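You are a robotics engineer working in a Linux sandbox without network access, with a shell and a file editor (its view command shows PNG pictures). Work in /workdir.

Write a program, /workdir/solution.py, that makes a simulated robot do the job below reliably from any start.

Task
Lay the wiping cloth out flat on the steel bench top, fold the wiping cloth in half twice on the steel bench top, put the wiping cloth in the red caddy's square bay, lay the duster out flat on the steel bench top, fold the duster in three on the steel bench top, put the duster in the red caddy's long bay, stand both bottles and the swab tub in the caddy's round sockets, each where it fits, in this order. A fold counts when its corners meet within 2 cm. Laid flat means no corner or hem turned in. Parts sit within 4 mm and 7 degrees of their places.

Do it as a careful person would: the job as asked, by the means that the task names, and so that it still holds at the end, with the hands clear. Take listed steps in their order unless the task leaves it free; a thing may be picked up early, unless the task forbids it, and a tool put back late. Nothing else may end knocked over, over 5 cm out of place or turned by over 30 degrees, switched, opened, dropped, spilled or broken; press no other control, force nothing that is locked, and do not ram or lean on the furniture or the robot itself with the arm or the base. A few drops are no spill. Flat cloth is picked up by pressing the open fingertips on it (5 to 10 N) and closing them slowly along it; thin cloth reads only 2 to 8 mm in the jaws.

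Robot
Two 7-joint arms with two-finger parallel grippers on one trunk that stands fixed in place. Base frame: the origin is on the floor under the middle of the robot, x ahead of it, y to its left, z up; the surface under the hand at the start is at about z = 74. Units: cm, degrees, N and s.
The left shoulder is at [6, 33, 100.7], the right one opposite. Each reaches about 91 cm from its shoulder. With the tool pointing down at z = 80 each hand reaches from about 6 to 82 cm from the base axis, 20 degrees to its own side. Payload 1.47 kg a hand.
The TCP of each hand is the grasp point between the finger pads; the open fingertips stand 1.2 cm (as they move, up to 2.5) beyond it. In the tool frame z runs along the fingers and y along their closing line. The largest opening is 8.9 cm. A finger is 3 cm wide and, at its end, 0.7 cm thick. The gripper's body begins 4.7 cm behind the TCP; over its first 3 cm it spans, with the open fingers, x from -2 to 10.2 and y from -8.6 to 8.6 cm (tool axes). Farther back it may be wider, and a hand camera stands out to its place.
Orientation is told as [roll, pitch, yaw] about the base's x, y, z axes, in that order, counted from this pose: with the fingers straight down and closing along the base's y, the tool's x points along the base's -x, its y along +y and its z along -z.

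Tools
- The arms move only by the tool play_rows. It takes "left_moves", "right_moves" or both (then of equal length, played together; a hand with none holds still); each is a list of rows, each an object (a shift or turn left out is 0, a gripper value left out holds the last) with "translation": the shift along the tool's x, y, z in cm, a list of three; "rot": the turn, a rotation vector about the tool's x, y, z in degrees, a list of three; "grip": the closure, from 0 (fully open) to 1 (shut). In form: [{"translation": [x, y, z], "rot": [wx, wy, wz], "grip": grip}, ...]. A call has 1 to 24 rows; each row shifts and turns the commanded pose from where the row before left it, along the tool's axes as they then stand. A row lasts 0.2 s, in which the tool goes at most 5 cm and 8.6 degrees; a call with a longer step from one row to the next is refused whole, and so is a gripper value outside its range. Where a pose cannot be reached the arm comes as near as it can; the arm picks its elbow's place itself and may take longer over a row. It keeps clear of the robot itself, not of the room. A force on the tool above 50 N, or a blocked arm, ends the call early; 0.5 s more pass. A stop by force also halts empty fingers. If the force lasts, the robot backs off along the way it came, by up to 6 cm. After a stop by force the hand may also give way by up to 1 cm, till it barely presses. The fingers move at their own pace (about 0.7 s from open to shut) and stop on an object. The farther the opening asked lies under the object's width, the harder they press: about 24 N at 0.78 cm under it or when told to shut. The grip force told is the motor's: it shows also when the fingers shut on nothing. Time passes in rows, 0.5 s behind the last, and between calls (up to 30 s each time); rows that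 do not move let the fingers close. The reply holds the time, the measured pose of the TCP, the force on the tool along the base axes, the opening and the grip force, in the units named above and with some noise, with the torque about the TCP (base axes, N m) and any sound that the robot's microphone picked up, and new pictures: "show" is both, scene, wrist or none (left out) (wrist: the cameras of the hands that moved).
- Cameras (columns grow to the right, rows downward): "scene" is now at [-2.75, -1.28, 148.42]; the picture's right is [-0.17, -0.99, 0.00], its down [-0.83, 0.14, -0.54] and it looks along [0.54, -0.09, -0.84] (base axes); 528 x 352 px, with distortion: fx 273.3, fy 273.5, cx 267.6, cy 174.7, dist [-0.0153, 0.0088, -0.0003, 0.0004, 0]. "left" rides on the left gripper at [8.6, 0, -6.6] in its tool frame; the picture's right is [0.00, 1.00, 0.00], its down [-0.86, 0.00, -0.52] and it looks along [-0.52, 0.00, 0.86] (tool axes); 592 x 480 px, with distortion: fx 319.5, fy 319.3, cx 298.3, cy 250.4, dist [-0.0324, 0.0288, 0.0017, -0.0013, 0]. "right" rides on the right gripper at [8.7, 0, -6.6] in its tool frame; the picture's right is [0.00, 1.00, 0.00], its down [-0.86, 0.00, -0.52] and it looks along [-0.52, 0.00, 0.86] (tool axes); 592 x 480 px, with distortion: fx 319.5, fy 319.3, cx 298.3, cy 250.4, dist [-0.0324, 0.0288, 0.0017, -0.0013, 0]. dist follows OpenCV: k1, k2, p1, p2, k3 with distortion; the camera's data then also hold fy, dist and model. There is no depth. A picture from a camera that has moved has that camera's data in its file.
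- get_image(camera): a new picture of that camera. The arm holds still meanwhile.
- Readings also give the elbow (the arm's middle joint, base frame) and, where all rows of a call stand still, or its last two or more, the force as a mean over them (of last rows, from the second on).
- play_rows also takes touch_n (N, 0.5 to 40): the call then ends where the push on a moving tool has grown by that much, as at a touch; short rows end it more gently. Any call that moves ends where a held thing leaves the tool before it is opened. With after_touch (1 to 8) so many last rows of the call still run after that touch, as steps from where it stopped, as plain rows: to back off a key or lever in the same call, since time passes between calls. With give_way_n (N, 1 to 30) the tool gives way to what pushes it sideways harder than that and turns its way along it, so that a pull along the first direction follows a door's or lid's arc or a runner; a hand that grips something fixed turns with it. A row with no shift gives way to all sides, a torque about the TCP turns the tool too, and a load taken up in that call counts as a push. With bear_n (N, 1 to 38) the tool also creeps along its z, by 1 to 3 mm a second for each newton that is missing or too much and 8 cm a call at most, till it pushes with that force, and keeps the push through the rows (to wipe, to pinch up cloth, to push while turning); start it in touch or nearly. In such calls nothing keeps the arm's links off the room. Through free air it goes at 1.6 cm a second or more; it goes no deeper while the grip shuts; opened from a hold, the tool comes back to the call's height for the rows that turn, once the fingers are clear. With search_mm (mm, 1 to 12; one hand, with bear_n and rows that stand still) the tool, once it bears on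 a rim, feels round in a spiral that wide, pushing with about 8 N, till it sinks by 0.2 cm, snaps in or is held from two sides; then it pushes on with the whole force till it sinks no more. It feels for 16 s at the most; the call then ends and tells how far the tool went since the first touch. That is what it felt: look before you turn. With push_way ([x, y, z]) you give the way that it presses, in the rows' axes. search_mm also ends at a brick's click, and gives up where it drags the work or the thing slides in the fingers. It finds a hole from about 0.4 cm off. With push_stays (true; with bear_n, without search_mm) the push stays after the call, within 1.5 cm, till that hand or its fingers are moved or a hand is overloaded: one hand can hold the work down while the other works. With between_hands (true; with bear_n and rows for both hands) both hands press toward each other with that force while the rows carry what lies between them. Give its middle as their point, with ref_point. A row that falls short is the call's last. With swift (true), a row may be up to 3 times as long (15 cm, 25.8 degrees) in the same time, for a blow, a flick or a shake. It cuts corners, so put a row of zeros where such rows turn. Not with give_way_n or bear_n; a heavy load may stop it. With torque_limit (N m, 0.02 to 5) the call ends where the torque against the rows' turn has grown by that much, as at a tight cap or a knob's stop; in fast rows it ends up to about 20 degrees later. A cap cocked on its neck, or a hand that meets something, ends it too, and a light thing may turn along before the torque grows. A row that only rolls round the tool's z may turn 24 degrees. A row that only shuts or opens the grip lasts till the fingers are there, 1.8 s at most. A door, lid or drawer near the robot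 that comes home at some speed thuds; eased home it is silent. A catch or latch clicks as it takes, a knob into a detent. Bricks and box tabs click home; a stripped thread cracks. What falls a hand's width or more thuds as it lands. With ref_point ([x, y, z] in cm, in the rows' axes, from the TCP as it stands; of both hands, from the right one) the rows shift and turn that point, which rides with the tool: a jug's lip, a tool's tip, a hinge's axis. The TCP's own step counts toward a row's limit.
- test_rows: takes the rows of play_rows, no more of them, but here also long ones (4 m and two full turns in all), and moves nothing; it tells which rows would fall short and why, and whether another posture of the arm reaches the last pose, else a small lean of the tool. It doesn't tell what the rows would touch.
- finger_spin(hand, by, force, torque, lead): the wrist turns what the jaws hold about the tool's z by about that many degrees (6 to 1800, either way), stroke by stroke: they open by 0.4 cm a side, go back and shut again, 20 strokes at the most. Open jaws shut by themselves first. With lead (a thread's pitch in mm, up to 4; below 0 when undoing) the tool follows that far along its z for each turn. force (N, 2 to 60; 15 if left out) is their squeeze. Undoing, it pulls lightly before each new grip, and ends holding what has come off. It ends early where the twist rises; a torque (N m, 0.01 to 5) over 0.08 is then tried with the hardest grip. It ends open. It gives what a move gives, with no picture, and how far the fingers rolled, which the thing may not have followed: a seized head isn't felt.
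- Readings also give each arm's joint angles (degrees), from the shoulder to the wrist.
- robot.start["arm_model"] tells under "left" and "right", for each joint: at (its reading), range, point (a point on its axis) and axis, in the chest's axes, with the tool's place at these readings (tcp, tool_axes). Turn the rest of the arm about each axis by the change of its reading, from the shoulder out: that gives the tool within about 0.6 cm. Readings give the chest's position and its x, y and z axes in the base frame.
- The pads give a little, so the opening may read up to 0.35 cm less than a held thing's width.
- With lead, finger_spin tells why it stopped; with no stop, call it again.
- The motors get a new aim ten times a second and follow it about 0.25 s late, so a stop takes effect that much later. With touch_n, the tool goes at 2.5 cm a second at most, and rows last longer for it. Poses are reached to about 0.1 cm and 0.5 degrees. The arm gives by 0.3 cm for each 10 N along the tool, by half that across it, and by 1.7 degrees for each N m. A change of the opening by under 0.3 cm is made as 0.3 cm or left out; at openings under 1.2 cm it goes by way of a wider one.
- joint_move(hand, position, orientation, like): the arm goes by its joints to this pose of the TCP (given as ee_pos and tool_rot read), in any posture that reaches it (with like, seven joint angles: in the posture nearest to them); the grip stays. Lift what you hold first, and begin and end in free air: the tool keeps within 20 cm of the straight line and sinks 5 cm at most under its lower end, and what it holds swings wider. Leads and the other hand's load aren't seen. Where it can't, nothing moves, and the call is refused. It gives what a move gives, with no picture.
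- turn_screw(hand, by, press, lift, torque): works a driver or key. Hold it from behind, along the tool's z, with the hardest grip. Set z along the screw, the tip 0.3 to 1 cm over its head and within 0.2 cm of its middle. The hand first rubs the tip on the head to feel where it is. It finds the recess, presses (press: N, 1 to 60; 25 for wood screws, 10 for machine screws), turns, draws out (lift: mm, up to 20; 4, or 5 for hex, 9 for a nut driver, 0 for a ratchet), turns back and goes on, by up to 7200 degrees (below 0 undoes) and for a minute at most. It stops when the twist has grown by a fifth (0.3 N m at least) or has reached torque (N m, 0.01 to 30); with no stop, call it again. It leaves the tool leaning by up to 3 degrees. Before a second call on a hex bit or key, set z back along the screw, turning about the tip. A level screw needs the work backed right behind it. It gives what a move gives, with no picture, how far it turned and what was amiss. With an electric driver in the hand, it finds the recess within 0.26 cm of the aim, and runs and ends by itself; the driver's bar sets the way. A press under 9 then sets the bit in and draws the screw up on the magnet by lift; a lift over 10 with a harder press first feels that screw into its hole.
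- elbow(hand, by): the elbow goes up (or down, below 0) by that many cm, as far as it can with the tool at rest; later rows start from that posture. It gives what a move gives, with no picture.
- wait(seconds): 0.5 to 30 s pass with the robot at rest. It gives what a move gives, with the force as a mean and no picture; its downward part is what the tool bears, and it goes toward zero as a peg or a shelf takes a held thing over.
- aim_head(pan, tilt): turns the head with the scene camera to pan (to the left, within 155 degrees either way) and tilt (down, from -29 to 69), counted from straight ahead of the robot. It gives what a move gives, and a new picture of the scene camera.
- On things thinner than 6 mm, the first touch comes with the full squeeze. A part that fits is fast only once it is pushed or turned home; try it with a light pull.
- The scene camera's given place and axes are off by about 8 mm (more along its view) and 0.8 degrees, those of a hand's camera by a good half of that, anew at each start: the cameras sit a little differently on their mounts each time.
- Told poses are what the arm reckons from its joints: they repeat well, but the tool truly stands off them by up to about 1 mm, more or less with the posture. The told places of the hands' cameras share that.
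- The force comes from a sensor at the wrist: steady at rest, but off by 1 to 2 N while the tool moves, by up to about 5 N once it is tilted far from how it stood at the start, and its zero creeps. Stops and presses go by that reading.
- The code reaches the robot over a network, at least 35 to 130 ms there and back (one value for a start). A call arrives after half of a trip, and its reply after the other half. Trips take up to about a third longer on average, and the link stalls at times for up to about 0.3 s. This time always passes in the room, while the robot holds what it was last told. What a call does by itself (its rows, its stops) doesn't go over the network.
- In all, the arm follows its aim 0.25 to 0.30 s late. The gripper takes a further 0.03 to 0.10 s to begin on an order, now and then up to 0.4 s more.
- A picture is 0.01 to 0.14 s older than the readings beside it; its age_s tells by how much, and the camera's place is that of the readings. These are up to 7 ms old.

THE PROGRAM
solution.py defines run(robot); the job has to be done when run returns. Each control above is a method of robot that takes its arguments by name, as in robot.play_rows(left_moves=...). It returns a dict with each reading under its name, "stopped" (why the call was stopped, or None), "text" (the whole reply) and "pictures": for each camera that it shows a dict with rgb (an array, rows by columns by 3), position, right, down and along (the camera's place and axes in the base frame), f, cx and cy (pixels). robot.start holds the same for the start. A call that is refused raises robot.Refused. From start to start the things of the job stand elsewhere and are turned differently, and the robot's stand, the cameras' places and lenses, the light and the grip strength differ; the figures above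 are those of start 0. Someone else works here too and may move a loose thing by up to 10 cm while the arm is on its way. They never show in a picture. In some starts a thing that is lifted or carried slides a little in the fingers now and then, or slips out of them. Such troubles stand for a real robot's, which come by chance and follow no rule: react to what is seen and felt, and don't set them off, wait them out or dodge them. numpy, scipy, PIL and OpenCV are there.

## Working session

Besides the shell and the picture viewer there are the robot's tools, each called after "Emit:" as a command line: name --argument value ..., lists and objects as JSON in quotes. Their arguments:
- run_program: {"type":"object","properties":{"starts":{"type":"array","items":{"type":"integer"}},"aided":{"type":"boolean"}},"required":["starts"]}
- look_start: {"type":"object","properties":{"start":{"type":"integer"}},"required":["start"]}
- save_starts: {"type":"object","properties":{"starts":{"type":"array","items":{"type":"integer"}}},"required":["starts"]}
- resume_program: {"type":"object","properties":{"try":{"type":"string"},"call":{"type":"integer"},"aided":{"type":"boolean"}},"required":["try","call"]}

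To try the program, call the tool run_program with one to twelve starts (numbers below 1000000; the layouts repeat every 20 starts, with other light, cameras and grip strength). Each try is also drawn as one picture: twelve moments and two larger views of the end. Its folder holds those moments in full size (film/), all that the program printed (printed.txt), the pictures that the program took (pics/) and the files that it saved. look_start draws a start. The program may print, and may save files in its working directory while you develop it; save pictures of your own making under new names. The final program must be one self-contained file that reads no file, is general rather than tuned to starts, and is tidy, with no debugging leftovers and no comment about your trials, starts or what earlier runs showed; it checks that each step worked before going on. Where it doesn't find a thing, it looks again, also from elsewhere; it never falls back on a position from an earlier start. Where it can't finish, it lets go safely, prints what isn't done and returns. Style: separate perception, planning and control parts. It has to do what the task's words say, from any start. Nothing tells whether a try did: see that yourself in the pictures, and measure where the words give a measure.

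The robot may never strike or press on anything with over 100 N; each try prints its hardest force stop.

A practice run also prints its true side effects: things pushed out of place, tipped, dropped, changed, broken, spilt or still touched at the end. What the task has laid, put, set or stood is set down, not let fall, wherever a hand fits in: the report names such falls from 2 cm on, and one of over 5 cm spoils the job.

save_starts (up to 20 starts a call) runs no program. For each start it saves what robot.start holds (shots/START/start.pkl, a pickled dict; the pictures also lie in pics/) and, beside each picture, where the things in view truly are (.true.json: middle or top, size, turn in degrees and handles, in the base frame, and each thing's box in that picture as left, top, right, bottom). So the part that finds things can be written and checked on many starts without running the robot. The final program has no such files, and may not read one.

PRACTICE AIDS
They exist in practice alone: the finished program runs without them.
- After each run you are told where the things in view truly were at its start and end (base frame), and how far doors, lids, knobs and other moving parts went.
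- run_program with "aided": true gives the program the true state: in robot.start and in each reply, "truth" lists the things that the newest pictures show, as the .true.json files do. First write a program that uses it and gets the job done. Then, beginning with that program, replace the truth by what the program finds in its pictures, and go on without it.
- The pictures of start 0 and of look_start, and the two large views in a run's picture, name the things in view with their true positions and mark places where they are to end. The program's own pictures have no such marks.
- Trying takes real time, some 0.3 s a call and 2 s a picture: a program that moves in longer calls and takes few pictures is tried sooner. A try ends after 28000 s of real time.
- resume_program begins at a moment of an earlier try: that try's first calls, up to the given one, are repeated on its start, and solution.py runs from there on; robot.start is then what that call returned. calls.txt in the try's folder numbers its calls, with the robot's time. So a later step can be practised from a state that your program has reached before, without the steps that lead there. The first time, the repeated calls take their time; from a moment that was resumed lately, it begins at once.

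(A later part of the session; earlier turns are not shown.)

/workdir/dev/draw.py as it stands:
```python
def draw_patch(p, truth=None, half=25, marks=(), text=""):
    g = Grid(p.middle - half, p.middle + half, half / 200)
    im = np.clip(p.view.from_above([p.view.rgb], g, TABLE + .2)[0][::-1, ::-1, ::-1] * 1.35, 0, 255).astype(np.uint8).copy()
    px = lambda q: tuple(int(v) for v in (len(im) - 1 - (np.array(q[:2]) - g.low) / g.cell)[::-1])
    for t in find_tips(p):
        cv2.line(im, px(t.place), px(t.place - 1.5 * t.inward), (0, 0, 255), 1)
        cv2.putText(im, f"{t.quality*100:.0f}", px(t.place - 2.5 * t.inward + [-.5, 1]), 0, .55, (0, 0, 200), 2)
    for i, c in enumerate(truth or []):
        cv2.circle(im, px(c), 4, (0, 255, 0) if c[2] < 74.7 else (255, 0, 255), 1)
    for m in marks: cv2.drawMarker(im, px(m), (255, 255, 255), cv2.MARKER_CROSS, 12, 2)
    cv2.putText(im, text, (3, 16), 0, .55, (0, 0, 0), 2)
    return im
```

```bash
cd /workdir; cat src/j_cloth.py dev/m3.py dev/hooks.py dev/build.sh
```

```text
# ================================================================ the job

class Workplace:
    """The bench, the caddy and the free part of the bench top."""

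    def __init__(self, arms):
        self.arms = arms
        self.bench = self.caddy = self.centre = None

    def survey(self):
        arms = self.arms
        arms.travel({"left": Pose(np.array([32.0, 45.0, 106.0]), 0.0), "right": Pose(np.array([34.0, -45.0, 106.0]), 0.0)})
        scene = arms.look("scene")
        rough = rough_caddy(scene)
        if rough is None:
            raise Trouble("the caddy is not in view")
        bench = find_bench(scene, rough)
        views = []
        for shift, yaw, height in (((0, 4), 70, 36), ((0, 4), 180, 36), ((8, 0), 180, 28), ((0, 2), 290, 36)):
            arms.travel({"right": Pose(at(rough.middle + shift, TABLE + height), yaw, gap=WIDEST)})
            views.append(arms.look("right"))
        arms.travel({"right": Pose(at([30, rough.middle[1] - 5], TABLE + 34), 180)})
        for yaw in (180, 270):
            arms.travel({"left": Pose(at(rough.middle + [2, 30], TABLE + 34), yaw, np.array([0.0, -20.0]), WIDEST)})
            views.append(arms.look("left"))
        self.caddy, mounts = fit_caddy(views, rough, HANDS)
        arms.mounts.update(mounts)
        dx, dy = self.caddy.middle - rough.middle
        self.bench = Bench(bench.near + dx, bench.far + dx, bench.right + dy, bench.left + dy)
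        self.centre = np.array([max(self.bench.near + 22, 44), max(self.caddy.corners()[:, 1].max() + 23, 3)])

    def rest(self):
        """Where the right hand waits."""
        return Pose(at([36, min(self.centre[1] - 32, -25)], TABLE + 24), 180, gap=WIDEST)


class ClothWork:
    def __init__(self, arms, place, cloth):
        self.arms, self.place, self.cloth = arms, place, cloth
        self.whereabouts = None

    def see(self, height=50.0):
        """The whole cloth, seen from above."""
        arms, bench = self.arms, self.place.bench
        for attempt in range(5):
            if self.whereabouts is None:
                patch = find_patch(arms.look("scene"), self.cloth.colour, bench, 1.0)
                self.whereabouts = self.place.centre if patch is None else patch.middle
            arms.travel({"left": view_pose("left", self.whereabouts, (270, 180)[attempt // 2 % 2], height),
                         "right": self.place.rest()})
            patch = find_patch(arms.look("left"), self.cloth.colour, bench)
            self.whereabouts = None if patch is None else patch.box()[0]
            if patch is not None and patch.whole:
                return patch
            height = min(height + 5, 55)
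        raise Trouble(f"the {self.cloth.name} is not in view")

    def approach(self, grips, patch):
        """Bring the hands over their grips. Tells whether the cloth still lies as it was seen."""
        self.arms.travel({hand: pose.raised_to(TABLE + 9) for hand, pose in grips.items()})
        hand = next(iter(grips))
        return lies_as_seen(patch, self.arms.look(hand), self.cloth.colour, grips[hand].xy)

    def slide_to(self, patch, spot):
        """Push the cloth to a spot by the part of it that goes first."""
        shift = spot - patch.middle
        shift *= min(1.0, 28 / apart(shift, 0))
        inner = patch.grid.places(np.argwhere(patch.inside > min(2.5, 0.8 * patch.inside.max()))[:, ::-1])
        lead = inner[np.argmax((inner - patch.middle) @ unit(shift) - 0.5 * np.abs((inner - patch.middle) @ across(unit(shift))))]
        for hand in HANDS:
            grips = easiest_grips({hand: [pose for pose in pinch_poses(hand, lead, shift, 1.5)
                                          if in_reach(hand, pose.moved(shift, up=3))]})
            if grips:
                if self.approach(grips, patch):
                    self.arms.slide(hand, grips[hand], shift)
                    self.whereabouts = patch.middle + shift
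                return
        raise Trouble(f"the {self.cloth.name} is out of reach")

    def draw_out(self, patch, tip):
        """Open a tight heap a little by lifting one tip and drawing it along the bench."""
        arms = self.arms
        grips = easiest_grips({"left": pinch_poses("left", tip.place + 2.5 * tip.inward, tip.inward, CORNER_GAP)})
        if grips is None:
            return self.slide_to(patch, self.place.centre)
        if self.approach(grips, patch) and arms.pinch(grips, thickness=0.5):
            way = toward(90 if tip.inward[1] < 0 else -90)
            yaw = arms.pose("left").yaw
            path = drawing_path(self.place.centre + 13 * way, way, 24.0, 2.0)
            arms.follow([{"left": arms.pose("left").moved(up=20)}] + [{"left": Pose(point, yaw)} for point in path], step=3)
            arms.drop_out(["left"], 5.0)
            self.whereabouts = self.place.centre

    def lay_flat(self):
        for attempt in range(self.tries):
            patch = self.see()
            quad = fit_quad(patch)
            if lies_flat(patch, quad, self.cloth):
                return patch, quad
            self.open_further(patch, quad)
        raise Trouble(f"the {self.cloth.name} is not flat")

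    def open_further(self, patch, quad):
        centre, pairs = self.place.centre, ranked_pairs(patch, quad, self.cloth)
        astray = apart(patch.middle, centre) > 10
        for worth, a, b in pairs:
            if worth < (0.7 if astray else 0.0) * pairs[0][0]:
                break
            plan = plan_spread(patch, a, b, centre)
            if plan:
                return self.spread(plan) if self.approach(plan.grips, patch) else None
        return self.slide_to(patch, centre) if astray else self.draw_out(patch, find_tips(patch)[0])

    def spread(self, plan):
        """Pinch two tips, let the cloth hang taut between them and draw it out over the bench."""
        arms, centre, side = self.arms, self.place.centre, self.cloth.side
        if not arms.pinch(plan.grips, CORNER_FORCE, slack=0.6,
                          shifts={hand: inward * CORNER_SHIFT for hand, inward in plan.inward.items()}):
            return arms.smooth_out(HANDS, CORNER_GAP + 1.5)
        held, line = arms.poses(), toward(LAY_HEADING + 90)
        swing = wrap(heading(line) - heading(held["left"].xy - held["right"].xy))
        span = max(apart(held["left"].xy, held["right"].xy) - 0.8, 9.0)
        yaws = {hand: pose.yaw + swing for hand, pose in held.items()}
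        arms.follow([{hand: pose.moved(up=14) for hand, pose in held.items()}], step=2.0)
        if not all(map(arms.holds_cloth, HANDS)):
            arms.follow([held], step=2.0)
            return arms.drop_out(HANDS, CORNER_GAP)
        arms.follow([side_by_side(at(centre, TABLE + 20), line, span, yaws)], step=3)
        span = arms.tauten(math.sqrt(2) * side - 4)
        for share in (1.0, 0.6, 0.3, 0.0):
            yaws = {hand: pose.yaw + swing + share * (plan.turns[hand] - swing) for hand, pose in held.items()}
            if hands_room(side_by_side(at(centre, TABLE), line, span, yaws)) > 1.5:
                break
        hang = side - 2 if span < side - 2 else 0.75 * side
        path = [side_by_side(point, line, span, yaws)
                for point in drawing_path(centre + plan.way * (hang / 2 - 1), plan.way, hang, 5.0)]
        arms.follow([side_by_side(at(centre, TABLE + hang), line, span, yaws), *path[:1] * 4], step=3)
        arms.follow(path[1:], step=2.2)
        self.whereabouts = centre
        self.release_corners(plan, yaws, held)

    def release_corners(self, plan, yaws, held):
        self.arms.smooth_out(HANDS, CORNER_GAP + 1.5)

    def halve(self, patch, quad, wish, way, inset, gap, force, layers):
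        """Lift the cloth along its middle, so that the halves hang together, and lay them down."""
        arms = self.arms
        right, left, length = fold_line(quad, 0.5, wish)
        swing = wrap(wish - heading(left - right)) if abs(wrap(wish - heading(left - right))) > 12 else 0.0
        grips = line_grips(right, left, inset, gap, swing)
        if grips is None:
            raise Trouble(f"the fold line of the {self.cloth.name} is out of reach")
        if not self.approach(grips, patch):
            return False
        if not arms.pinch(grips, force, thickness=0.25 * layers):
            arms.smooth_out(HANDS, gap + 0.5)
            return False
        held, hang = arms.poses(), (length - gap) / 2
        way = across(toward(heading(left - right) + swing)) * way
        start = self.place.centre - way * (hang / 2 + 5 - gap / 4)
        path = [(0, hang + 2.5)] * 6 + [(0.7, hang + 1.2), (2.5, hang - 0.5), (hang + 3, 1.2 + 0.3 * layers),
                                        (hang + 5, 0.5 + 0.3 * layers)]
        arms.follow([carried(held, at((left + right) / 2, TABLE + hang + 2.5))], step=1.6)
        self.note("hung")
        arms.follow([carried(held, at(start, TABLE + hang + 2.5), swing)], step=1.5, turn=3)
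        arms.follow([carried(held, at(start + way * along, TABLE + z), swing) for along, z in path], step=1.2)
        arms.drop_out(HANDS, 3.5)
        self.whereabouts = self.place.centre
        return True

    def fold_in_three(self, patch, quad):
        """Lift the cloth along a third and carry that ridge over to the far hem."""
        arms, gap = self.arms, 4.5
        right, left, length = fold_line(quad, 1 / 3, LAY_HEADING + 90)
        grips = line_grips(right, left, 2.5, gap)
        if grips is None:
            raise Trouble(f"the fold line of the {self.cloth.name} is out of reach")
        if not self.approach(grips, patch):
            return False
        if not arms.pinch(grips):
            arms.smooth_out(HANDS, gap + 0.5)
            return False
        held, way, flap = arms.poses(), across(unit(left - right)), length / 3 - gap / 2
        hinge = (left + right) / 2 + way * flap
        path = [(flap * math.cos(angle), (flap + THIRD_LIFT) * math.sin(angle) + 0.9)
                for angle in np.radians([150, 120, 100, 90, 90, 90, 75, 60, 45, 30, 15, 0])]
        arms.follow([carried(held, at(hinge + way * along, TABLE + z)) for along, z in path[:6]], step=1.2)
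        self.note("top")
        arms.follow([carried(held, at(hinge + way * along, TABLE + z)) for along, z in path[6:]], step=1.0)
        self.note("down")
        arms.drop_out(HANDS, 3.5)
        return True

    def note(self, tag):
        pass


THIRD_LIFT = 0.6
REAL_LIMIT[0] = 1100
GRIPS = dict(E=(4.0, 4, 0, 1.2, 10), H=(2.4, 4, 45, 2.0, 8), C=(1.4, 4, 0, 0.7, 7))
def setv(g):
    global CORNER_INSET, CORNER_GAP, CORNER_SLANT, CORNER_SHIFT, CORNER_FORCE
    CORNER_INSET, CORNER_GAP, CORNER_SLANT, CORNER_SHIFT, CORNER_FORCE = GRIPS[g]; log("VARIANT", g)
def stow(w, patch, kind, bay, way, out):
    arms = w.arms; middle, along, length, width = patch.box()
    reach = ((patch.outline - middle) @ out).max()
    log("STOW", kind, length, width)
    if kind in ("lip", "top"):
        gap = 5.0; spot = middle + out * (reach - (1.7 if kind == "lip" else 3.4)); closing = out
    else:
        gap = 7.5; spot = middle; closing = across(out)
    turn = wrap(heading(way) - heading(out))
    grips = easiest_grips({"right": pinch_poses("right", spot, closing, gap)}, lambda h, p: Pose(at(bay, TABLE), p.yaw + turn))
    arms.travel({"left": Pose(np.array([36., 45, 100]), 270)})
    w.approach(grips, patch)
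    arms.pinch(grips, 14, thickness=0.8)
    p = arms.pose("right"); yaw = p.yaw + turn
    if kind == "mid":
        arms.follow([{"right": p.moved(up=14)}], step=1.5); w.note("lifted"); 
        arms.follow([{"right": Pose(at(bay, TABLE + 16), yaw)}, {"right": Pose(at(bay, TABLE + 1.5), yaw)}], step=2.5, turn=5)
        arms.smooth_out(["right"], gap, 6, thickness=0.5, floor=CADDY_FLOOR)
    else:
        hang = 2 * reach - (4.3 if kind == "lip" else 5.9)
        end = bay + way * (hang - reach + (1.0 if kind == "lip" else 2.0))
        arms.follow([{"right": p.moved(-out * hang * .6, up=hang * .8)}, {"right": p.moved(-out * hang * .7, up=hang + 6)}], step=1.5); w.note("lifted")
        pts = [at(end - way * (hang + 1), TABLE + hang + 6)] + [at(end - way * (hang + 1), TABLE + hang + 2.5)] * 4 + [q + [0, 0, .6] for q in drawing_path(end, way, hang, 1.0)[1:]]
        arms.follow([{"right": Pose(pts[0], yaw)}], step=2.5, turn=5)
        arms.follow([{"right": Pose(q, yaw)} for q in pts[1:]], step=1.2)
        if kind == "lip": arms.drop_out(["right"], 3.5)
        else: arms.smooth_out(["right"], gap, 6, thickness=0.5, floor=CADDY_FLOOR)
    arms.travel({"right": view_pose("right", bay, 90 if length > 20 else 180, 34)})
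    v = arms.look("right"); _LAST.update(p=find_patch(v, w.cloth.colour, w.place.bench, .8), t=truth(w.cloth.name), n=_N[0]); show()
    log("STOWED", _LAST["t"]["own_corners"], _LAST["t"]["lies_open"], _LAST["t"]["top_z"])
def flat_enough(w, tries):
    for i in range(tries + 1):
        patch = w.see(); quad = fit_quad(patch)
        if lies_flat(patch, quad, w.cloth) or (i == tries and quad is not None and patch.area > .92 * w.cloth.side ** 2): return patch, quad
        if i < tries: guarded(w.open_further, patch, quad)
    raise Trouble("not flat")
def main(robot):
    global THIRD_LIFT
    arms = Arms(robot); _A[0] = arms; place = Workplace(arms); place.survey()
    k = [0, 1, 2, 3, 4, 6, 7, 8, 13, 14, 15, 16].index(start_number() % 20); n = k // 2
    setv("EHC"[n % 3])
    d = ClothWork(arms, place, DUSTER); w = ClothWork(arms, place, WIPING_CLOTH); c = place.caddy.middle
    if k % 2 == 0:
        d.slide_to(d.see(42), np.array([place.bench.near + 36, place.bench.left - 14]))
        patch, quad = flat_enough(w, 4)
        w.halve(patch, quad, LAY_HEADING, 1, 2.5, 4.5, 7, 1)
        patch = w.see(40); quad = fit_quad(patch)
        gap, force = [(5, 13), (6.5, 13), (5.5, 16)][n // 2]; log("FOLD2", gap, force)
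        w.halve(patch, quad, LAY_HEADING + 90, 1, 2.5, gap, force, 2)
        patch = w.see(36)
        stow(w, patch, ["lip", "top", "mid"][(n + n // 3) % 3], c + [-6.1, 6.5], toward(180), toward(LAY_HEADING + 180))
    else:
        w.slide_to(w.see(42), np.array([place.bench.near + 14, place.bench.left - 13]))
        patch, quad = flat_enough(d, 7)
        THIRD_LIFT = [0.6, 1.8][n % 2]; d.fold_in_three(patch, quad)
        patch = d.see(40)
        stow(d, patch, ["lip", "top", "mid"][(n + n // 3) % 3], c + [0, -9.6], toward(180), -patch.box()[1] * np.sign(patch.box()[1][1]))
    log("DONE")


# ---- dev hooks
import time as _time, pickle as _pickle, os as _os, traceback as _tb
np.set_printoptions(precision=1, suppress=True, linewidth=200)
_LOG = open("log.txt", "w"); _T0 = _time.time(); _N = [0]; _A = [None]; _os.makedirs("dbg", exist_ok=True)
def log(*a):
    s = _A[0].readings if _A[0] else {}
    print(f"[{_N[0]}] t={s.get('time', 0):.0f} r={_time.time() - _T0:.0f}", *a, file=_LOG, flush=True)
def truth(name):
    for t in _A[0].readings.get("truth") or []:
        if t["name"] == name: return t
REAL_LIMIT = [1300]
_call = Arms.call
def _logged(self, tool, **k):
    if _time.time() - _T0 > REAL_LIMIT[0]: log("WATCHDOG"); raise OutOfTime("watchdog")
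    if tool == "elbow": log("elbow", k["hand"], self.readings[k["hand"] + "_elbow"])
    _A[0] = self; rep = _call(self, tool, **k); _N[0] += 1
    for cam, pic in rep.get("pictures", {}).items(): self.last_picture = pic
    extra = [l for l in rep["text"].split("\n") if not l.startswith(("left_", "right_", "time", "chest", "head")) and "joints allow" not in l]
    extra = [l for l in extra if not l.startswith(("hardest press", "stops so far"))]
    if tool == "elbow": log("   ->", rep[k["hand"] + "_elbow"])
    if "touch_n" in k and "as much as was asked;" in str(rep.get("stopped")): return rep
    if extra and tool not in ("get_image", "wait") and "bear_n" not in k: log("   !", " | ".join(extra)[:260])
    elif rep.get("stopped"): log("   ! stopped", rep["stopped"])
    return rep
Arms.call = _logged
def state(tag, hands=HANDS):
    a = _A[0]
    log(tag, *[f"| {h[0]} tip {a.pose(h).tip} yaw {a.pose(h).yaw:.0f} F {a.force(h)} w {a.opening(h)}" for h in hands])
_follow = Arms.follow
def _follow2(self, wp, *a, **k):
    r = _follow(self, wp, *a, **k)
    if r and "touch_n" not in k: state("   follow: " + str(r)[:60] + " goal " + str({h: (p.tip, round(p.yaw)) for h, p in wp[-1].items()}), list(wp[0]))
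    return r
Arms.follow = _follow2
_pinch = Arms.pinch
def _pinch2(self, grips, *a, **k):
    r = _pinch(self, grips, *a, **k); state("pinched", list(grips)); return r
Arms.pinch = _pinch2
_see = ClothWork.see
_LAST = {}
def _see2(self, *a, **k):
    p = _see(self, *a, **k); t = truth(self.cloth.name) or {}; q = fit_quad(p)
    log("SEE", self.cloth.colour, f"area {p.area / self.cloth.side ** 2:.2f}", "open", t.get("lies_open"), "top", t.get("top_z"), t.get("own_corners"),
        f"quad sides {q.sides} dents {q.dents} wav {q.waviness:.1f} skew {q.skew:.1f}" if q else "")
    _pickle.dump(dict(pic=self.arms.last_picture, mount=self.arms.mounts.get("left"), truth=t, colour=self.cloth.colour, bench=vars(self.place.bench)), open(f"dbg/{_N[0]:04d}.pkl", "wb"))
    _LAST.update(p=p, t=t, n=_N[0]); show()
    return p
ClothWork.see = _see2
def show(marks=()):
    p, t = _LAST["p"], _LAST["t"]
    cv2.imwrite(f"dbg/{_LAST['n']:04d}.png", draw_patch(p, t.get("own_corners"), marks=marks, text=f"{_os.getcwd().split('start')[-1]}:{_LAST['n']} {t.get('lies_open')}"))
_approach = ClothWork.approach
def _approach2(self, grips, patch):
    show([g.xy for g in grips.values()]); r = _approach(self, grips, patch)
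    if not r: log("MOVED")
    return r
ClothWork.approach = _approach2
def guarded(f, *a, **k):
    try: return f(*a, **k)
    except Trouble as e: log("TROUBLE", e)
    except OutOfTime: raise
    except Exception: log(_tb.format_exc())

_taut = Arms.tauten
def _t2(self, *a):
    r = _taut(self, *a); log(f"taut {r:.1f}", self.opening("left"), self.opening("right")); return r
Arms.tauten = _t2
def _note(self, tag):
    self.arms.look("scene"); t = truth(self.cloth.name) or {}
    log("NOTE", tag, t.get("own_corners"), t.get("lies_open"), self.arms.opening("left"), self.arms.opening("right"))
ClothWork.note = _note
def start_number(): return int(_os.getcwd().split("start")[-1])
def run(robot):
    try: guarded(main, robot)
    except OutOfTime: pass
#!/bin/bash
cd /workdir; cat src/*.py dev/draw.py dev/hooks.py dev/$1.py > solution.py; python3 -m py_compile solution.py
```

Emit:
run_program --starts '[0,1,2,3,4,6,7,8,13,14,15,16]' --aided true

```text
start 0: the program ran to its end; ended at 247 s after 130 calls; force stops 0; side effects: none; picture: runs/023_start0/film.png
truly, at the start (base frame, cm): wiping cloth middle [32.4, 20.4, 75.8], its own corners [[28.6, 28.5, 74.2], [30.3, 18.9, 74.1], [39.1, 6.9, 74.1], [39.1, 27.9, 74.1]], 34% lying open; steel bench top top [56.0, -10.0, 74.0], turned -90.0 degrees; red caddy's square bay top [34.4, -38.0, 74.4], turned -90.0 degrees; duster middle [56.7, 19.1, 75.8], its own corners [[55.7, 29.6, 74.5], [56.5, 20.4, 74.1], [58.2, 7.1, 74.1], [54.9, 22.5, 77.9]], 24% lying open; red caddy's long bay top [40.5, -54.1, 74.4], turned -90.0 degrees; degreaser bottle middle [67.1, -54.5, 79.8], turned -174.0 degrees; swab tub middle [69.4, -25.1, 77.8], turned 173.0 degrees; primer bottle middle [79.9, -36.3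, 79.0], turned -106.0 degrees; caddy middle [40.5, -44.5, 75.5], turned -90.0 degrees
truly, at the end (base frame, cm): wiping cloth middle [33.8, -37.4, 75.1], its own corners [[41.1, -44.0, 74.7], [38.5, -45.2, 74.5], [40.2, -43.4, 74.8], [41.8, -42.6, 74.7]], 26% lying open; steel bench top top [56.0, -10.0, 74.0], turned -90.0 degrees; red caddy's square bay top [34.4, -38.0, 74.4], turned -90.0 degrees; duster middle [57.9, 38.6, 75.0], its own corners [[55.0, 52.2, 74.8], [55.7, 42.4, 74.1], [63.6, 23.2, 75.0], [54.5, 39.3, 78.0]], 39% lying open; red caddy's long bay top [40.5, -54.1, 74.4], turned -90.0 degrees; degreaser bottle middle [67.1, -54.5, 79.8], turned -174.0 degrees; swab tub middle [69.4, -25.1, 77.8], turned 173.0 degrees; primer bottle middle [79.9, -36.3, 79.0], turned -106.0 degrees; caddy middle [40.5, -44.5, 75.5], turned -90.0 degrees

start 1: the program ran to its end; ended at 311 s after 167 calls; force stops 0; side effects: none; picture: runs/023_start1/film.png
truly, at the start (base frame, cm): wiping cloth middle [31.9, 41.5, 75.7], its own corners [[30.4, 50.2, 74.1], [28.0, 41.1, 74.1], [34.7, 30.1, 74.1], [44.9, 46.2, 74.1]], 35% lying open; steel bench top top [56.0, 10.0, 74.0], turned -90.0 degrees; red caddy's square bay top [34.4, -18.0, 74.4], turned -90.0 degrees; duster middle [57.6, 39.7, 76.0], its own corners [[57.4, 48.3, 74.3], [57.0, 40.3, 74.1], [58.4, 28.7, 74.1], [58.3, 43.8, 77.0]], 21% lying open; red caddy's long bay top [40.5, -34.1, 74.4], turned -90.0 degrees; degreaser bottle middle [64.6, -10.3, 79.8], turned -61.0 degrees; swab tub middle [71.3, -32.7, 77.8], turned 142.0 degrees; primer bottle middle [74.4, -11.6, 79.0], turned 49.0 degrees
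truly, at the end (base frame, cm): wiping cloth middle [30.5, 58.3, 74.7], its own corners [[31.1, 70.7, 74.1], [27.3, 60.7, 74.1], [23.4, 41.4, 74.1], [46.5, 55.6, 74.1]], 53% lying open; steel bench top top [56.0, 10.0, 74.0], turned -90.0 degrees; red caddy's square bay top [34.4, -18.0, 74.4], turned -90.0 degrees; duster middle [49.1, 17.9, 74.6], its own corners [[58.8, 14.2, 74.1], [43.8, 8.4, 74.5], [34.1, 24.8, 74.6], [55.9, 28.7, 74.3]], 66% lying open; red caddy's long bay top [40.5, -34.1, 74.4], turned -90.0 degrees; degreaser bottle middle [64.6, -10.3, 79.8], turned -61.0 degrees; swab tub middle [71.3, -32.7, 77.8], turned 142.0 degrees; primer bottle middle [74.4, -11.6, 79.0], turned 49.0 degrees; caddy middle [40.5, -24.5, 75.5], turned -90.0 degrees

start 2: the program ran to its end; ended at 314 s after 162 calls; force stops 0; side effects: none; picture: runs/023_start2/film.png
truly, at the start (base frame, cm): wiping cloth middle [30.7, 49.4, 75.6], its own corners [[30.5, 57.6, 74.1], [30.5, 49.3, 74.1], [34.3, 38.5, 74.1], [41.5, 54.3, 74.1]], 36% lying open; steel bench top top [56.0, 20.0, 74.0], turned -90.0 degrees; red caddy's square bay top [34.4, -8.0, 74.4], turned -90.0 degrees; duster middle [55.8, 49.6, 75.7], its own corners [[57.7, 58.6, 74.4], [56.5, 50.8, 74.1], [52.8, 38.2, 74.1], [56.4, 52.6, 79.0]], 23% lying open; red caddy's long bay top [40.5, -24.1, 74.4], turned -90.0 degrees; degreaser bottle middle [68.8, -0.8, 79.8], turned -53.0 degrees; swab tub middle [67.6, -21.6, 77.8], turned 80.0 degrees; primer bottle middle [53.3, -38.3, 79.0], turned -143.0 degrees
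truly, at the end (base frame, cm): wiping cloth middle [35.9, -7.7, 75.2], its own corners [[43.7, -13.8, 74.5], [41.8, -13.8, 74.5], [42.8, -13.0, 74.7], [43.4, -12.0, 76.3]], 24% lying open; steel bench top top [56.0, 20.0, 74.0], turned -90.0 degrees; red caddy's square bay top [34.4, -8.0, 74.4], turned -90.0 degrees; duster middle [57.0, 72.7, 75.1], its own corners [[57.3, 84.3, 74.2], [57.4, 75.2, 74.1], [54.9, 59.7, 74.1], [57.3, 75.7, 76.5]], 27% lying open; red caddy's long bay top [40.5, -24.1, 74.4], turned -90.0 degrees; degreaser bottle middle [68.8, -0.8, 79.8], turned -53.0 degrees; swab tub middle [67.6, -21.6, 77.8], turned 80.0 degrees; primer bottle middle [53.3, -38.3, 79.0], turned -143.0 degrees; caddy middle [40.5, -14.5, 75.5], turned -90.0 degrees

start 3: the program ran to its end; ended at 330 s after 177 calls; force stops 0; side effects: none; picture: runs/023_start3/film.png
truly, at the start (base frame, cm): wiping cloth middle [32.1, 29.5, 75.6], its own corners [[29.8, 38.1, 74.1], [27.4, 27.8, 74.1], [32.5, 15.9, 74.1], [43.6, 35.8, 74.1]], 34% lying open; steel bench top top [56.0, 0.0, 74.0], turned -90.0 degrees; red caddy's square bay top [34.4, -28.0, 74.4], turned -90.0 degrees; duster middle [55.9, 25.1, 75.8], its own corners [[54.3, 34.2, 74.5], [55.4, 25.6, 74.1], [55.7, 14.0, 74.1], [56.5, 29.2, 77.5]], 21% lying open; red caddy's long bay top [40.5, -44.1, 74.4], turned -90.0 degrees; degreaser bottle middle [70.7, -11.7, 79.8], turned 52.0 degrees; swab tub middle [71.8, -37.6, 77.8], turned 20.0 degrees; primer bottle middle [70.4, -48.1, 79.0], turned -56.0 degrees; caddy middle [40.5, -34.5, 75.5], turned -90.0 degrees
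truly, at the end (base frame, cm): wiping cloth middle [28.9, 52.4, 74.6], its own corners [[25.6, 68.1, 73.7], [23.5, 53.7, 74.1], [24.2, 34.3, 74.1], [45.0, 52.8, 74.1]], 56% lying open; steel bench top top [56.0, 0.0, 74.0], turned -90.0 degrees; red caddy's square bay top [34.4, -28.0, 74.4], turned -90.0 degrees; duster middle [43.3, 2.9, 74.5], its own corners [[28.6, 10.1, 74.2], [49.7, 16.0, 74.1], [56.9, -4.9, 74.1], [34.2, -5.0, 74.3]], 79% lying open; red caddy's long bay top [40.5, -44.1, 74.4], turned -90.0 degrees; degreaser bottle middle [70.7, -11.7, 79.8], turned 52.0 degrees; swab tub middle [71.8, -37.6, 77.8], turned 20.0 degrees; primer bottle middle [70.4, -48.1, 79.0], turned -56.0 degrees; caddy middle [40.5, -34.5, 75.5], turned -90.0 degrees

start 4: the program ran to its end; ended at 301 s after 159 calls; force stops 0; side effects: none; picture: runs/023_start4/film.png
truly, at the start (base frame, cm): wiping cloth middle [32.8, 21.4, 75.6], its own corners [[32.2, 30.1, 74.1], [29.7, 20.4, 74.1], [36.2, 10.8, 74.1], [44.6, 25.3, 74.1]], 34% lying open; steel bench top top [56.0, -5.0, 74.0], turned -90.0 degrees; red caddy's square bay top [34.4, -33.0, 74.4], turned -90.0 degrees; duster middle [58.5, 25.3, 76.0], its own corners [[56.0, 34.2, 74.4], [58.0, 25.7, 74.1], [63.1, 16.2, 74.1], [58.7, 27.8, 77.8]], 21% lying open; red caddy's long bay top [40.5, -49.1, 74.4], turned -90.0 degrees; degreaser bottle middle [65.6, -42.7, 79.8], turned 15.0 degrees; swab tub middle [69.0, -20.7, 77.8], turned 69.0 degrees; primer bottle middle [77.8, -24.5, 79.0], turned 47.0 degrees; caddy middle [40.5, -39.5, 75.5], turned -90.0 degrees
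truly, at the end (base frame, cm): wiping cloth middle [33.1, -34.2, 75.8], its own corners [[40.7, -33.9, 74.5], [28.2, -37.1, 74.9], [39.0, -41.3, 74.5], [37.9, -38.3, 75.1]], 23% lying open; steel bench top top [56.0, -5.0, 74.0], turned -90.0 degrees; red caddy's square bay top [34.4, -33.0, 74.4], turned -90.0 degrees; duster middle [56.6, 44.1, 75.3], its own corners [[52.5, 55.9, 74.5], [55.4, 46.2, 74.1], [60.5, 31.8, 74.1], [57.8, 46.2, 77.6]], 26% lying open; red caddy's long bay top [40.5, -49.1, 74.4], turned -90.0 degrees; degreaser bottle middle [65.6, -42.7, 79.8], turned 15.0 degrees; swab tub middle [69.0, -20.7, 77.8], turned 69.0 degrees; primer bottle middle [77.8, -24.5, 79.0], turned 47.0 degrees; caddy middle [40.5, -39.5, 75.5], turned -90.0 degrees

start 6: the program ran to its end; ended at 419 s after 220 calls; force stops 0; side effects: none; picture: runs/023_start6/film.png
truly, at the start (base frame, cm): wiping cloth middle [38.0, 18.5, 75.7], its own corners [[35.0, 26.6, 74.1], [35.2, 17.2, 74.1], [42.5, 8.4, 74.1], [50.5, 24.4, 74.1]], 34% lying open; steel bench top top [61.0, -5.0, 74.0], turned -90.0 degrees; red caddy's square bay top [39.4, -33.0, 74.4], turned -90.0 degrees; duster middle [61.1, 17.4, 75.9], its own corners [[65.5, 25.9, 74.5], [61.7, 17.6, 74.1], [58.6, 7.8, 74.1], [61.7, 20.0, 79.5]], 21% lying open; red caddy's long bay top [45.5, -49.1, 74.4], turned -90.0 degrees; degreaser bottle middle [72.3, -29.5, 79.8], turned 176.0 degrees; swab tub middle [69.2, -13.2, 77.8], turned 158.0 degrees; primer bottle middle [72.5, -40.7, 79.0], turned 174.0 degrees; caddy middle [45.5, -39.5, 75.5], turned -90.0 degrees
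truly, at the end (base frame, cm): wiping cloth middle [34.6, 42.8, 74.8], its own corners [[33.5, 55.0, 74.1], [31.8, 43.7, 74.1], [30.0, 25.1, 74.1], [50.9, 42.5, 74.1]], 52% lying open; steel bench top top [61.0, -5.0, 74.0], turned -90.0 degrees; red caddy's square bay top [39.4, -33.0, 74.4], turned -90.0 degrees; duster middle [45.6, -49.0, 75.6], its own corners [[49.1, -46.7, 74.5], [39.4, -47.6, 74.5], [32.8, -51.5, 74.6], [55.7, -52.1, 74.5]], 29% lying open; red caddy's long bay top [45.5, -49.1, 74.4], turned -90.0 degrees; degreaser bottle middle [72.3, -29.5, 79.8], turned 176.0 degrees; swab tub middle [70.1, -13.6, 77.8], turned 158.0 degrees; primer bottle middle [72.5, -40.7, 79.0], turned 174.0 degrees; caddy middle [45.5, -39.5, 75.5], turned -90.0 degrees

start 7: the program ran to its end; ended at 193 s after 112 calls; force stops 0; side effects: none; picture: runs/023_start7/film.png
truly, at the start (base frame, cm): wiping cloth middle [34.1, 28.5, 75.6], its own corners [[30.1, 36.5, 74.1], [30.6, 27.5, 74.1], [38.3, 17.5, 74.1], [44.2, 35.6, 74.1]], 37% lying open; steel bench top top [56.0, 0.0, 74.0], turned -90.0 degrees; red caddy's square bay top [34.4, -28.0, 74.4], turned -90.0 degrees; duster middle [61.0, 33.0, 75.9], its own corners [[59.3, 42.3, 74.4], [61.1, 33.0, 74.1], [60.6, 22.0, 74.1], [61.5, 35.7, 78.7]], 23% lying open; red caddy's long bay top [40.5, -44.1, 74.4], turned -90.0 degrees; degreaser bottle middle [66.4, -20.7, 79.8], turned 78.0 degrees; swab tub middle [63.3, -32.5, 77.8], turned -108.0 degrees; primer bottle middle [61.8, -48.9, 79.0], turned -147.0 degrees; caddy middle [40.5, -34.5, 75.5], turned -90.0 degrees
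truly, at the end (base frame, cm): wiping cloth middle [45.6, 5.7, 74.3], its own corners [[36.4, -9.8, 74.1], [63.0, -1.6, 74.2], [50.7, 21.3, 74.1], [28.0, 14.9, 74.1]], 90% lying open; steel bench top top [56.0, 0.0, 74.0], turned -90.0 degrees; red caddy's square bay top [34.4, -28.0, 74.4], turned -90.0 degrees; duster middle [59.0, 47.2, 75.3], its own corners [[54.9, 59.9, 74.6], [57.2, 49.8, 74.1], [63.4, 34.1, 74.1], [58.2, 48.0, 78.9]], 30% lying open; red caddy's long bay top [40.5, -44.1, 74.4], turned -90.0 degrees; degreaser bottle middle [66.4, -20.7, 79.8], turned 78.0 degrees; swab tub middle [63.3, -32.5, 77.8], turned -108.0 degrees; primer bottle middle [61.8, -48.9, 79.0], turned -147.0 degrees; caddy middle [40.5, -34.5, 75.5], turned -90.0 degrees

start 8: the program ran to its end; ended at 363 s after 182 calls; force stops 0; side effects: none; picture: runs/023_start8/film.png
truly, at the start (base frame, cm): wiping cloth middle [31.7, 26.9, 75.9], its own corners [[30.5, 35.7, 74.1], [30.3, 26.2, 74.1], [34.8, 16.7, 74.1], [42.2, 31.1, 74.1]], 31% lying open; steel bench top top [56.0, 0.0, 74.0], turned -90.0 degrees; red caddy's square bay top [34.4, -28.0, 74.4], turned -90.0 degrees; duster middle [54.0, 24.2, 75.9], its own corners [[55.7, 33.5, 74.4], [53.5, 24.9, 74.2], [55.0, 13.9, 74.1], [54.6, 27.2, 78.1]], 22% lying open; red caddy's long bay top [40.5, -44.1, 74.4], turned -90.0 degrees; degreaser bottle middle [66.0, -45.6, 79.8], turned 165.0 degrees; swab tub middle [72.6, -22.2, 77.8], turned -99.0 degrees; primer bottle middle [81.6, -29.8, 79.0], turned -12.0 degrees; caddy middle [40.5, -34.5, 75.5], turned -90.0 degrees
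truly, at the end (base frame, cm): wiping cloth middle [31.7, 50.8, 74.9], its own corners [[32.8, 63.5, 74.4], [31.5, 52.4, 74.1], [23.3, 35.2, 74.1], [46.2, 46.3, 74.1]], 48% lying open; steel bench top top [56.0, 0.0, 74.0], turned -90.0 degrees; red caddy's square bay top [34.4, -28.0, 74.4], turned -90.0 degrees; duster middle [41.3, 2.9, 74.3], its own corners [[25.6, 12.8, 74.1], [49.7, 17.1, 74.1], [56.9, -6.0, 74.6], [32.9, -11.3, 74.4]], 93% lying open; red caddy's long bay top [40.5, -44.1, 74.4], turned -90.0 degrees; degreaser bottle middle [66.0, -45.6, 79.8], turned 165.0 degrees; swab tub middle [72.6, -22.2, 77.8], turned -99.0 degrees; primer bottle middle [81.6, -29.8, 79.0], turned -12.0 degrees; caddy middle [40.5, -34.5, 75.5], turned -90.0 degrees

start 13: the program ran to its end; ended at 211 s after 115 calls; force stops 0; side effects: none; picture: runs/023_start13/film.png
truly, at the start (base frame, cm): wiping cloth middle [30.4, 34.8, 75.6], its own corners [[29.2, 43.5, 74.1], [25.8, 34.1, 74.1], [35.4, 24.5, 74.1], [43.5, 39.3, 74.1]], 37% lying open; steel bench top top [56.0, 10.0, 74.0], turned -90.0 degrees; red caddy's square bay top [34.4, -18.0, 74.4], turned -90.0 degrees; duster middle [56.4, 44.2, 75.8], its own corners [[61.9, 51.9, 74.5], [56.2, 44.8, 74.1], [51.5, 35.0, 74.1], [59.7, 47.0, 78.4]], 22% lying open; red caddy's long bay top [40.5, -34.1, 74.4], turned -90.0 degrees; degreaser bottle middle [71.7, -32.5, 79.8], turned 153.0 degrees; swab tub middle [71.8, -6.0, 77.8], turned -151.0 degrees; primer bottle middle [68.5, -23.3, 79.0], turned -180.0 degrees
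truly, at the end (base frame, cm): wiping cloth middle [42.2, 16.7, 74.3], its own corners [[34.6, -1.8, 74.2], [60.6, 9.7, 74.9], [48.1, 36.1, 74.1], [29.9, 21.0, 74.1]], 91% lying open; steel bench top top [56.0, 10.0, 74.0], turned -90.0 degrees; red caddy's square bay top [34.4, -18.0, 74.4], turned -90.0 degrees; duster middle [52.0, 61.1, 75.3], its own corners [[61.2, 66.0, 76.1], [51.9, 61.8, 74.1], [46.0, 52.1, 74.1], [54.8, 64.8, 76.6]], 24% lying open; red caddy's long bay top [40.5, -34.1, 74.4], turned -90.0 degrees; degreaser bottle middle [71.7, -32.5, 79.8], turned 153.0 degrees; swab tub middle [71.8, -6.0, 77.8], turned -151.0 degrees; primer bottle middle [68.5, -23.3, 79.0], turned -180.0 degrees; caddy middle [40.5, -24.5, 75.5], turned -90.0 degrees

start 14: the program ran to its end; ended at 364 s after 185 calls; force stops 0; side effects: wc duster is still touched; picture: runs/023_start14/film.png
truly, at the start (base frame, cm): wiping cloth middle [32.6, 29.0, 75.6], its own corners [[32.1, 38.0, 74.1], [29.4, 28.9, 74.1], [36.0, 18.1, 74.2], [43.8, 33.3, 74.1]], 36% lying open; steel bench top top [56.0, 0.0, 74.0], turned -90.0 degrees; red caddy's square bay top [34.4, -28.0, 74.4], turned -90.0 degrees; duster middle [59.5, 29.9, 75.7], its own corners [[59.7, 39.9, 74.3], [58.7, 31.6, 74.2], [57.3, 18.5, 74.1], [59.7, 33.1, 77.6]], 22% lying open; red caddy's long bay top [40.5, -44.1, 74.4], turned -90.0 degrees; degreaser bottle middle [65.3, -48.3, 79.8], turned -27.0 degrees; swab tub middle [65.7, -19.2, 77.8], turned -65.0 degrees; primer bottle middle [75.1, -36.6, 79.0], turned -72.0 degrees; caddy middle [40.5, -34.5, 75.5], turned -90.0 degrees
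truly, at the end (base frame, cm): wiping cloth middle [31.6, 51.3, 75.0], its own corners [[30.9, 63.1, 74.1], [28.7, 51.8, 74.1], [24.4, 35.5, 74.1], [47.5, 47.6, 74.1]], 52% lying open; steel bench top top [56.0, 0.0, 74.0], turned -90.0 degrees; red caddy's square bay top [34.4, -28.0, 74.4], turned -90.0 degrees; duster middle [22.4, 0.3, 97.1], its own corners [[20.9, 10.1, 83.1], [23.1, 4.6, 101.6], [30.9, -9.4, 100.3], [22.9, 6.7, 99.5]], 18% lying open; red caddy's long bay top [40.5, -44.1, 74.4], turned -90.0 degrees; degreaser bottle middle [65.3, -48.3, 79.8], turned -27.0 degrees; swab tub middle [65.7, -19.2, 77.8], turned -65.0 degrees; caddy middle [40.5, -34.5, 75.5], turned -90.0 degrees

start 15: the program ran to its end; ended at 258 s after 132 calls; force stops 0; side effects: none; picture: runs/023_start15/film.png
truly, at the start (base frame, cm): wiping cloth middle [42.0, 41.5, 75.5], its own corners [[41.5, 50.1, 74.1], [38.3, 40.8, 74.1], [39.2, 26.9, 74.1], [54.4, 43.9, 74.1]], 36% lying open; steel bench top top [66.0, 15.0, 74.0], turned -90.0 degrees; red caddy's square bay top [44.4, -12.9, 74.4], turned -90.0 degrees; duster middle [68.7, 40.3, 75.8], its own corners [[71.8, 49.1, 74.3], [68.8, 40.9, 74.1], [66.5, 29.9, 74.1], [70.5, 43.8, 77.5]], 22% lying open; red caddy's long bay top [50.5, -29.0, 74.4], turned -90.0 degrees; degreaser bottle middle [73.2, -32.6, 79.8], turned -39.0 degrees; swab tub middle [79.9, -0.6, 77.8], turned 35.0 degrees; primer bottle middle [72.6, -17.6, 79.0], turned 81.0 degrees; caddy middle [50.5, -19.5, 75.5], turned -90.0 degrees
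truly, at the end (base frame, cm): wiping cloth middle [46.9, -9.8, 76.1], its own corners [[47.0, 1.7, 74.1], [51.4, -18.7, 75.9], [50.0, -19.7, 74.6], [58.2, -2.8, 76.8]], 34% lying open; steel bench top top [66.0, 15.0, 74.0], turned -90.0 degrees; red caddy's square bay top [44.4, -12.9, 74.4], turned -90.0 degrees; duster middle [67.0, 64.5, 75.4], its own corners [[70.5, 74.3, 75.5], [67.0, 65.0, 74.1], [64.9, 53.8, 74.1], [68.5, 68.4, 75.7]], 22% lying open; red caddy's long bay top [50.5, -29.0, 74.4], turned -90.0 degrees; degreaser bottle middle [73.2, -32.6, 79.8], turned -39.0 degrees; swab tub middle [79.9, -0.6, 77.8], turned 35.0 degrees; primer bottle middle [72.6, -17.6, 79.0], turned 81.0 degrees; caddy middle [50.5, -19.5, 75.5], turned -90.0 degrees

start 16: the program ran to its end; ended at 387 s after 201 calls; force stops 0; side effects: none; picture: runs/023_start16/film.png
truly, at the start (base frame, cm): wiping cloth middle [39.5, 34.0, 75.8], its own corners [[36.9, 43.0, 74.1], [36.4, 33.5, 74.1], [43.3, 21.7, 74.1], [54.2, 36.7, 74.1]], 37% lying open; steel bench top top [61.0, 10.0, 74.0], turned -90.0 degrees; red caddy's square bay top [39.4, -18.0, 74.4], turned -90.0 degrees; duster middle [64.4, 35.7, 75.9], its own corners [[65.4, 44.9, 74.4], [63.6, 36.3, 74.1], [63.2, 25.4, 74.1], [65.6, 38.8, 78.4]], 21% lying open; red caddy's long bay top [45.5, -34.1, 74.4], turned -90.0 degrees; degreaser bottle middle [77.5, -3.4, 79.8], turned 164.0 degrees; swab tub middle [71.2, -22.8, 77.8], turned 136.0 degrees; primer bottle middle [72.0, -30.5, 79.0], turned 9.0 degrees; caddy middle [45.5, -24.5, 75.5], turned -90.0 degrees
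truly, at the end (base frame, cm): wiping cloth middle [37.6, 55.4, 75.0], its own corners [[34.4, 58.7, 74.1], [33.2, 50.9, 74.2], [42.0, 36.8, 74.1], [52.5, 64.3, 74.1]], 59% lying open; steel bench top top [61.0, 10.0, 74.0], turned -90.0 degrees; red caddy's square bay top [39.4, -18.0, 74.4], turned -90.0 degrees; duster middle [46.4, -35.3, 75.1], its own corners [[58.1, -40.4, 77.3], [34.9, -37.7, 76.4], [34.8, -31.2, 74.5], [52.9, -39.0, 74.8]], 35% lying open; red caddy's long bay top [45.5, -34.1, 74.4], turned -90.0 degrees; degreaser bottle middle [77.5, -3.4, 79.8], turned 164.0 degrees; swab tub middle [71.2, -22.8, 77.8], turned 136.0 degrees; primer bottle middle [72.0, -30.5, 79.0], turned 9.0 degrees; caddy middle [45.5, -24.5, 75.5], turned -90.0 degrees
```

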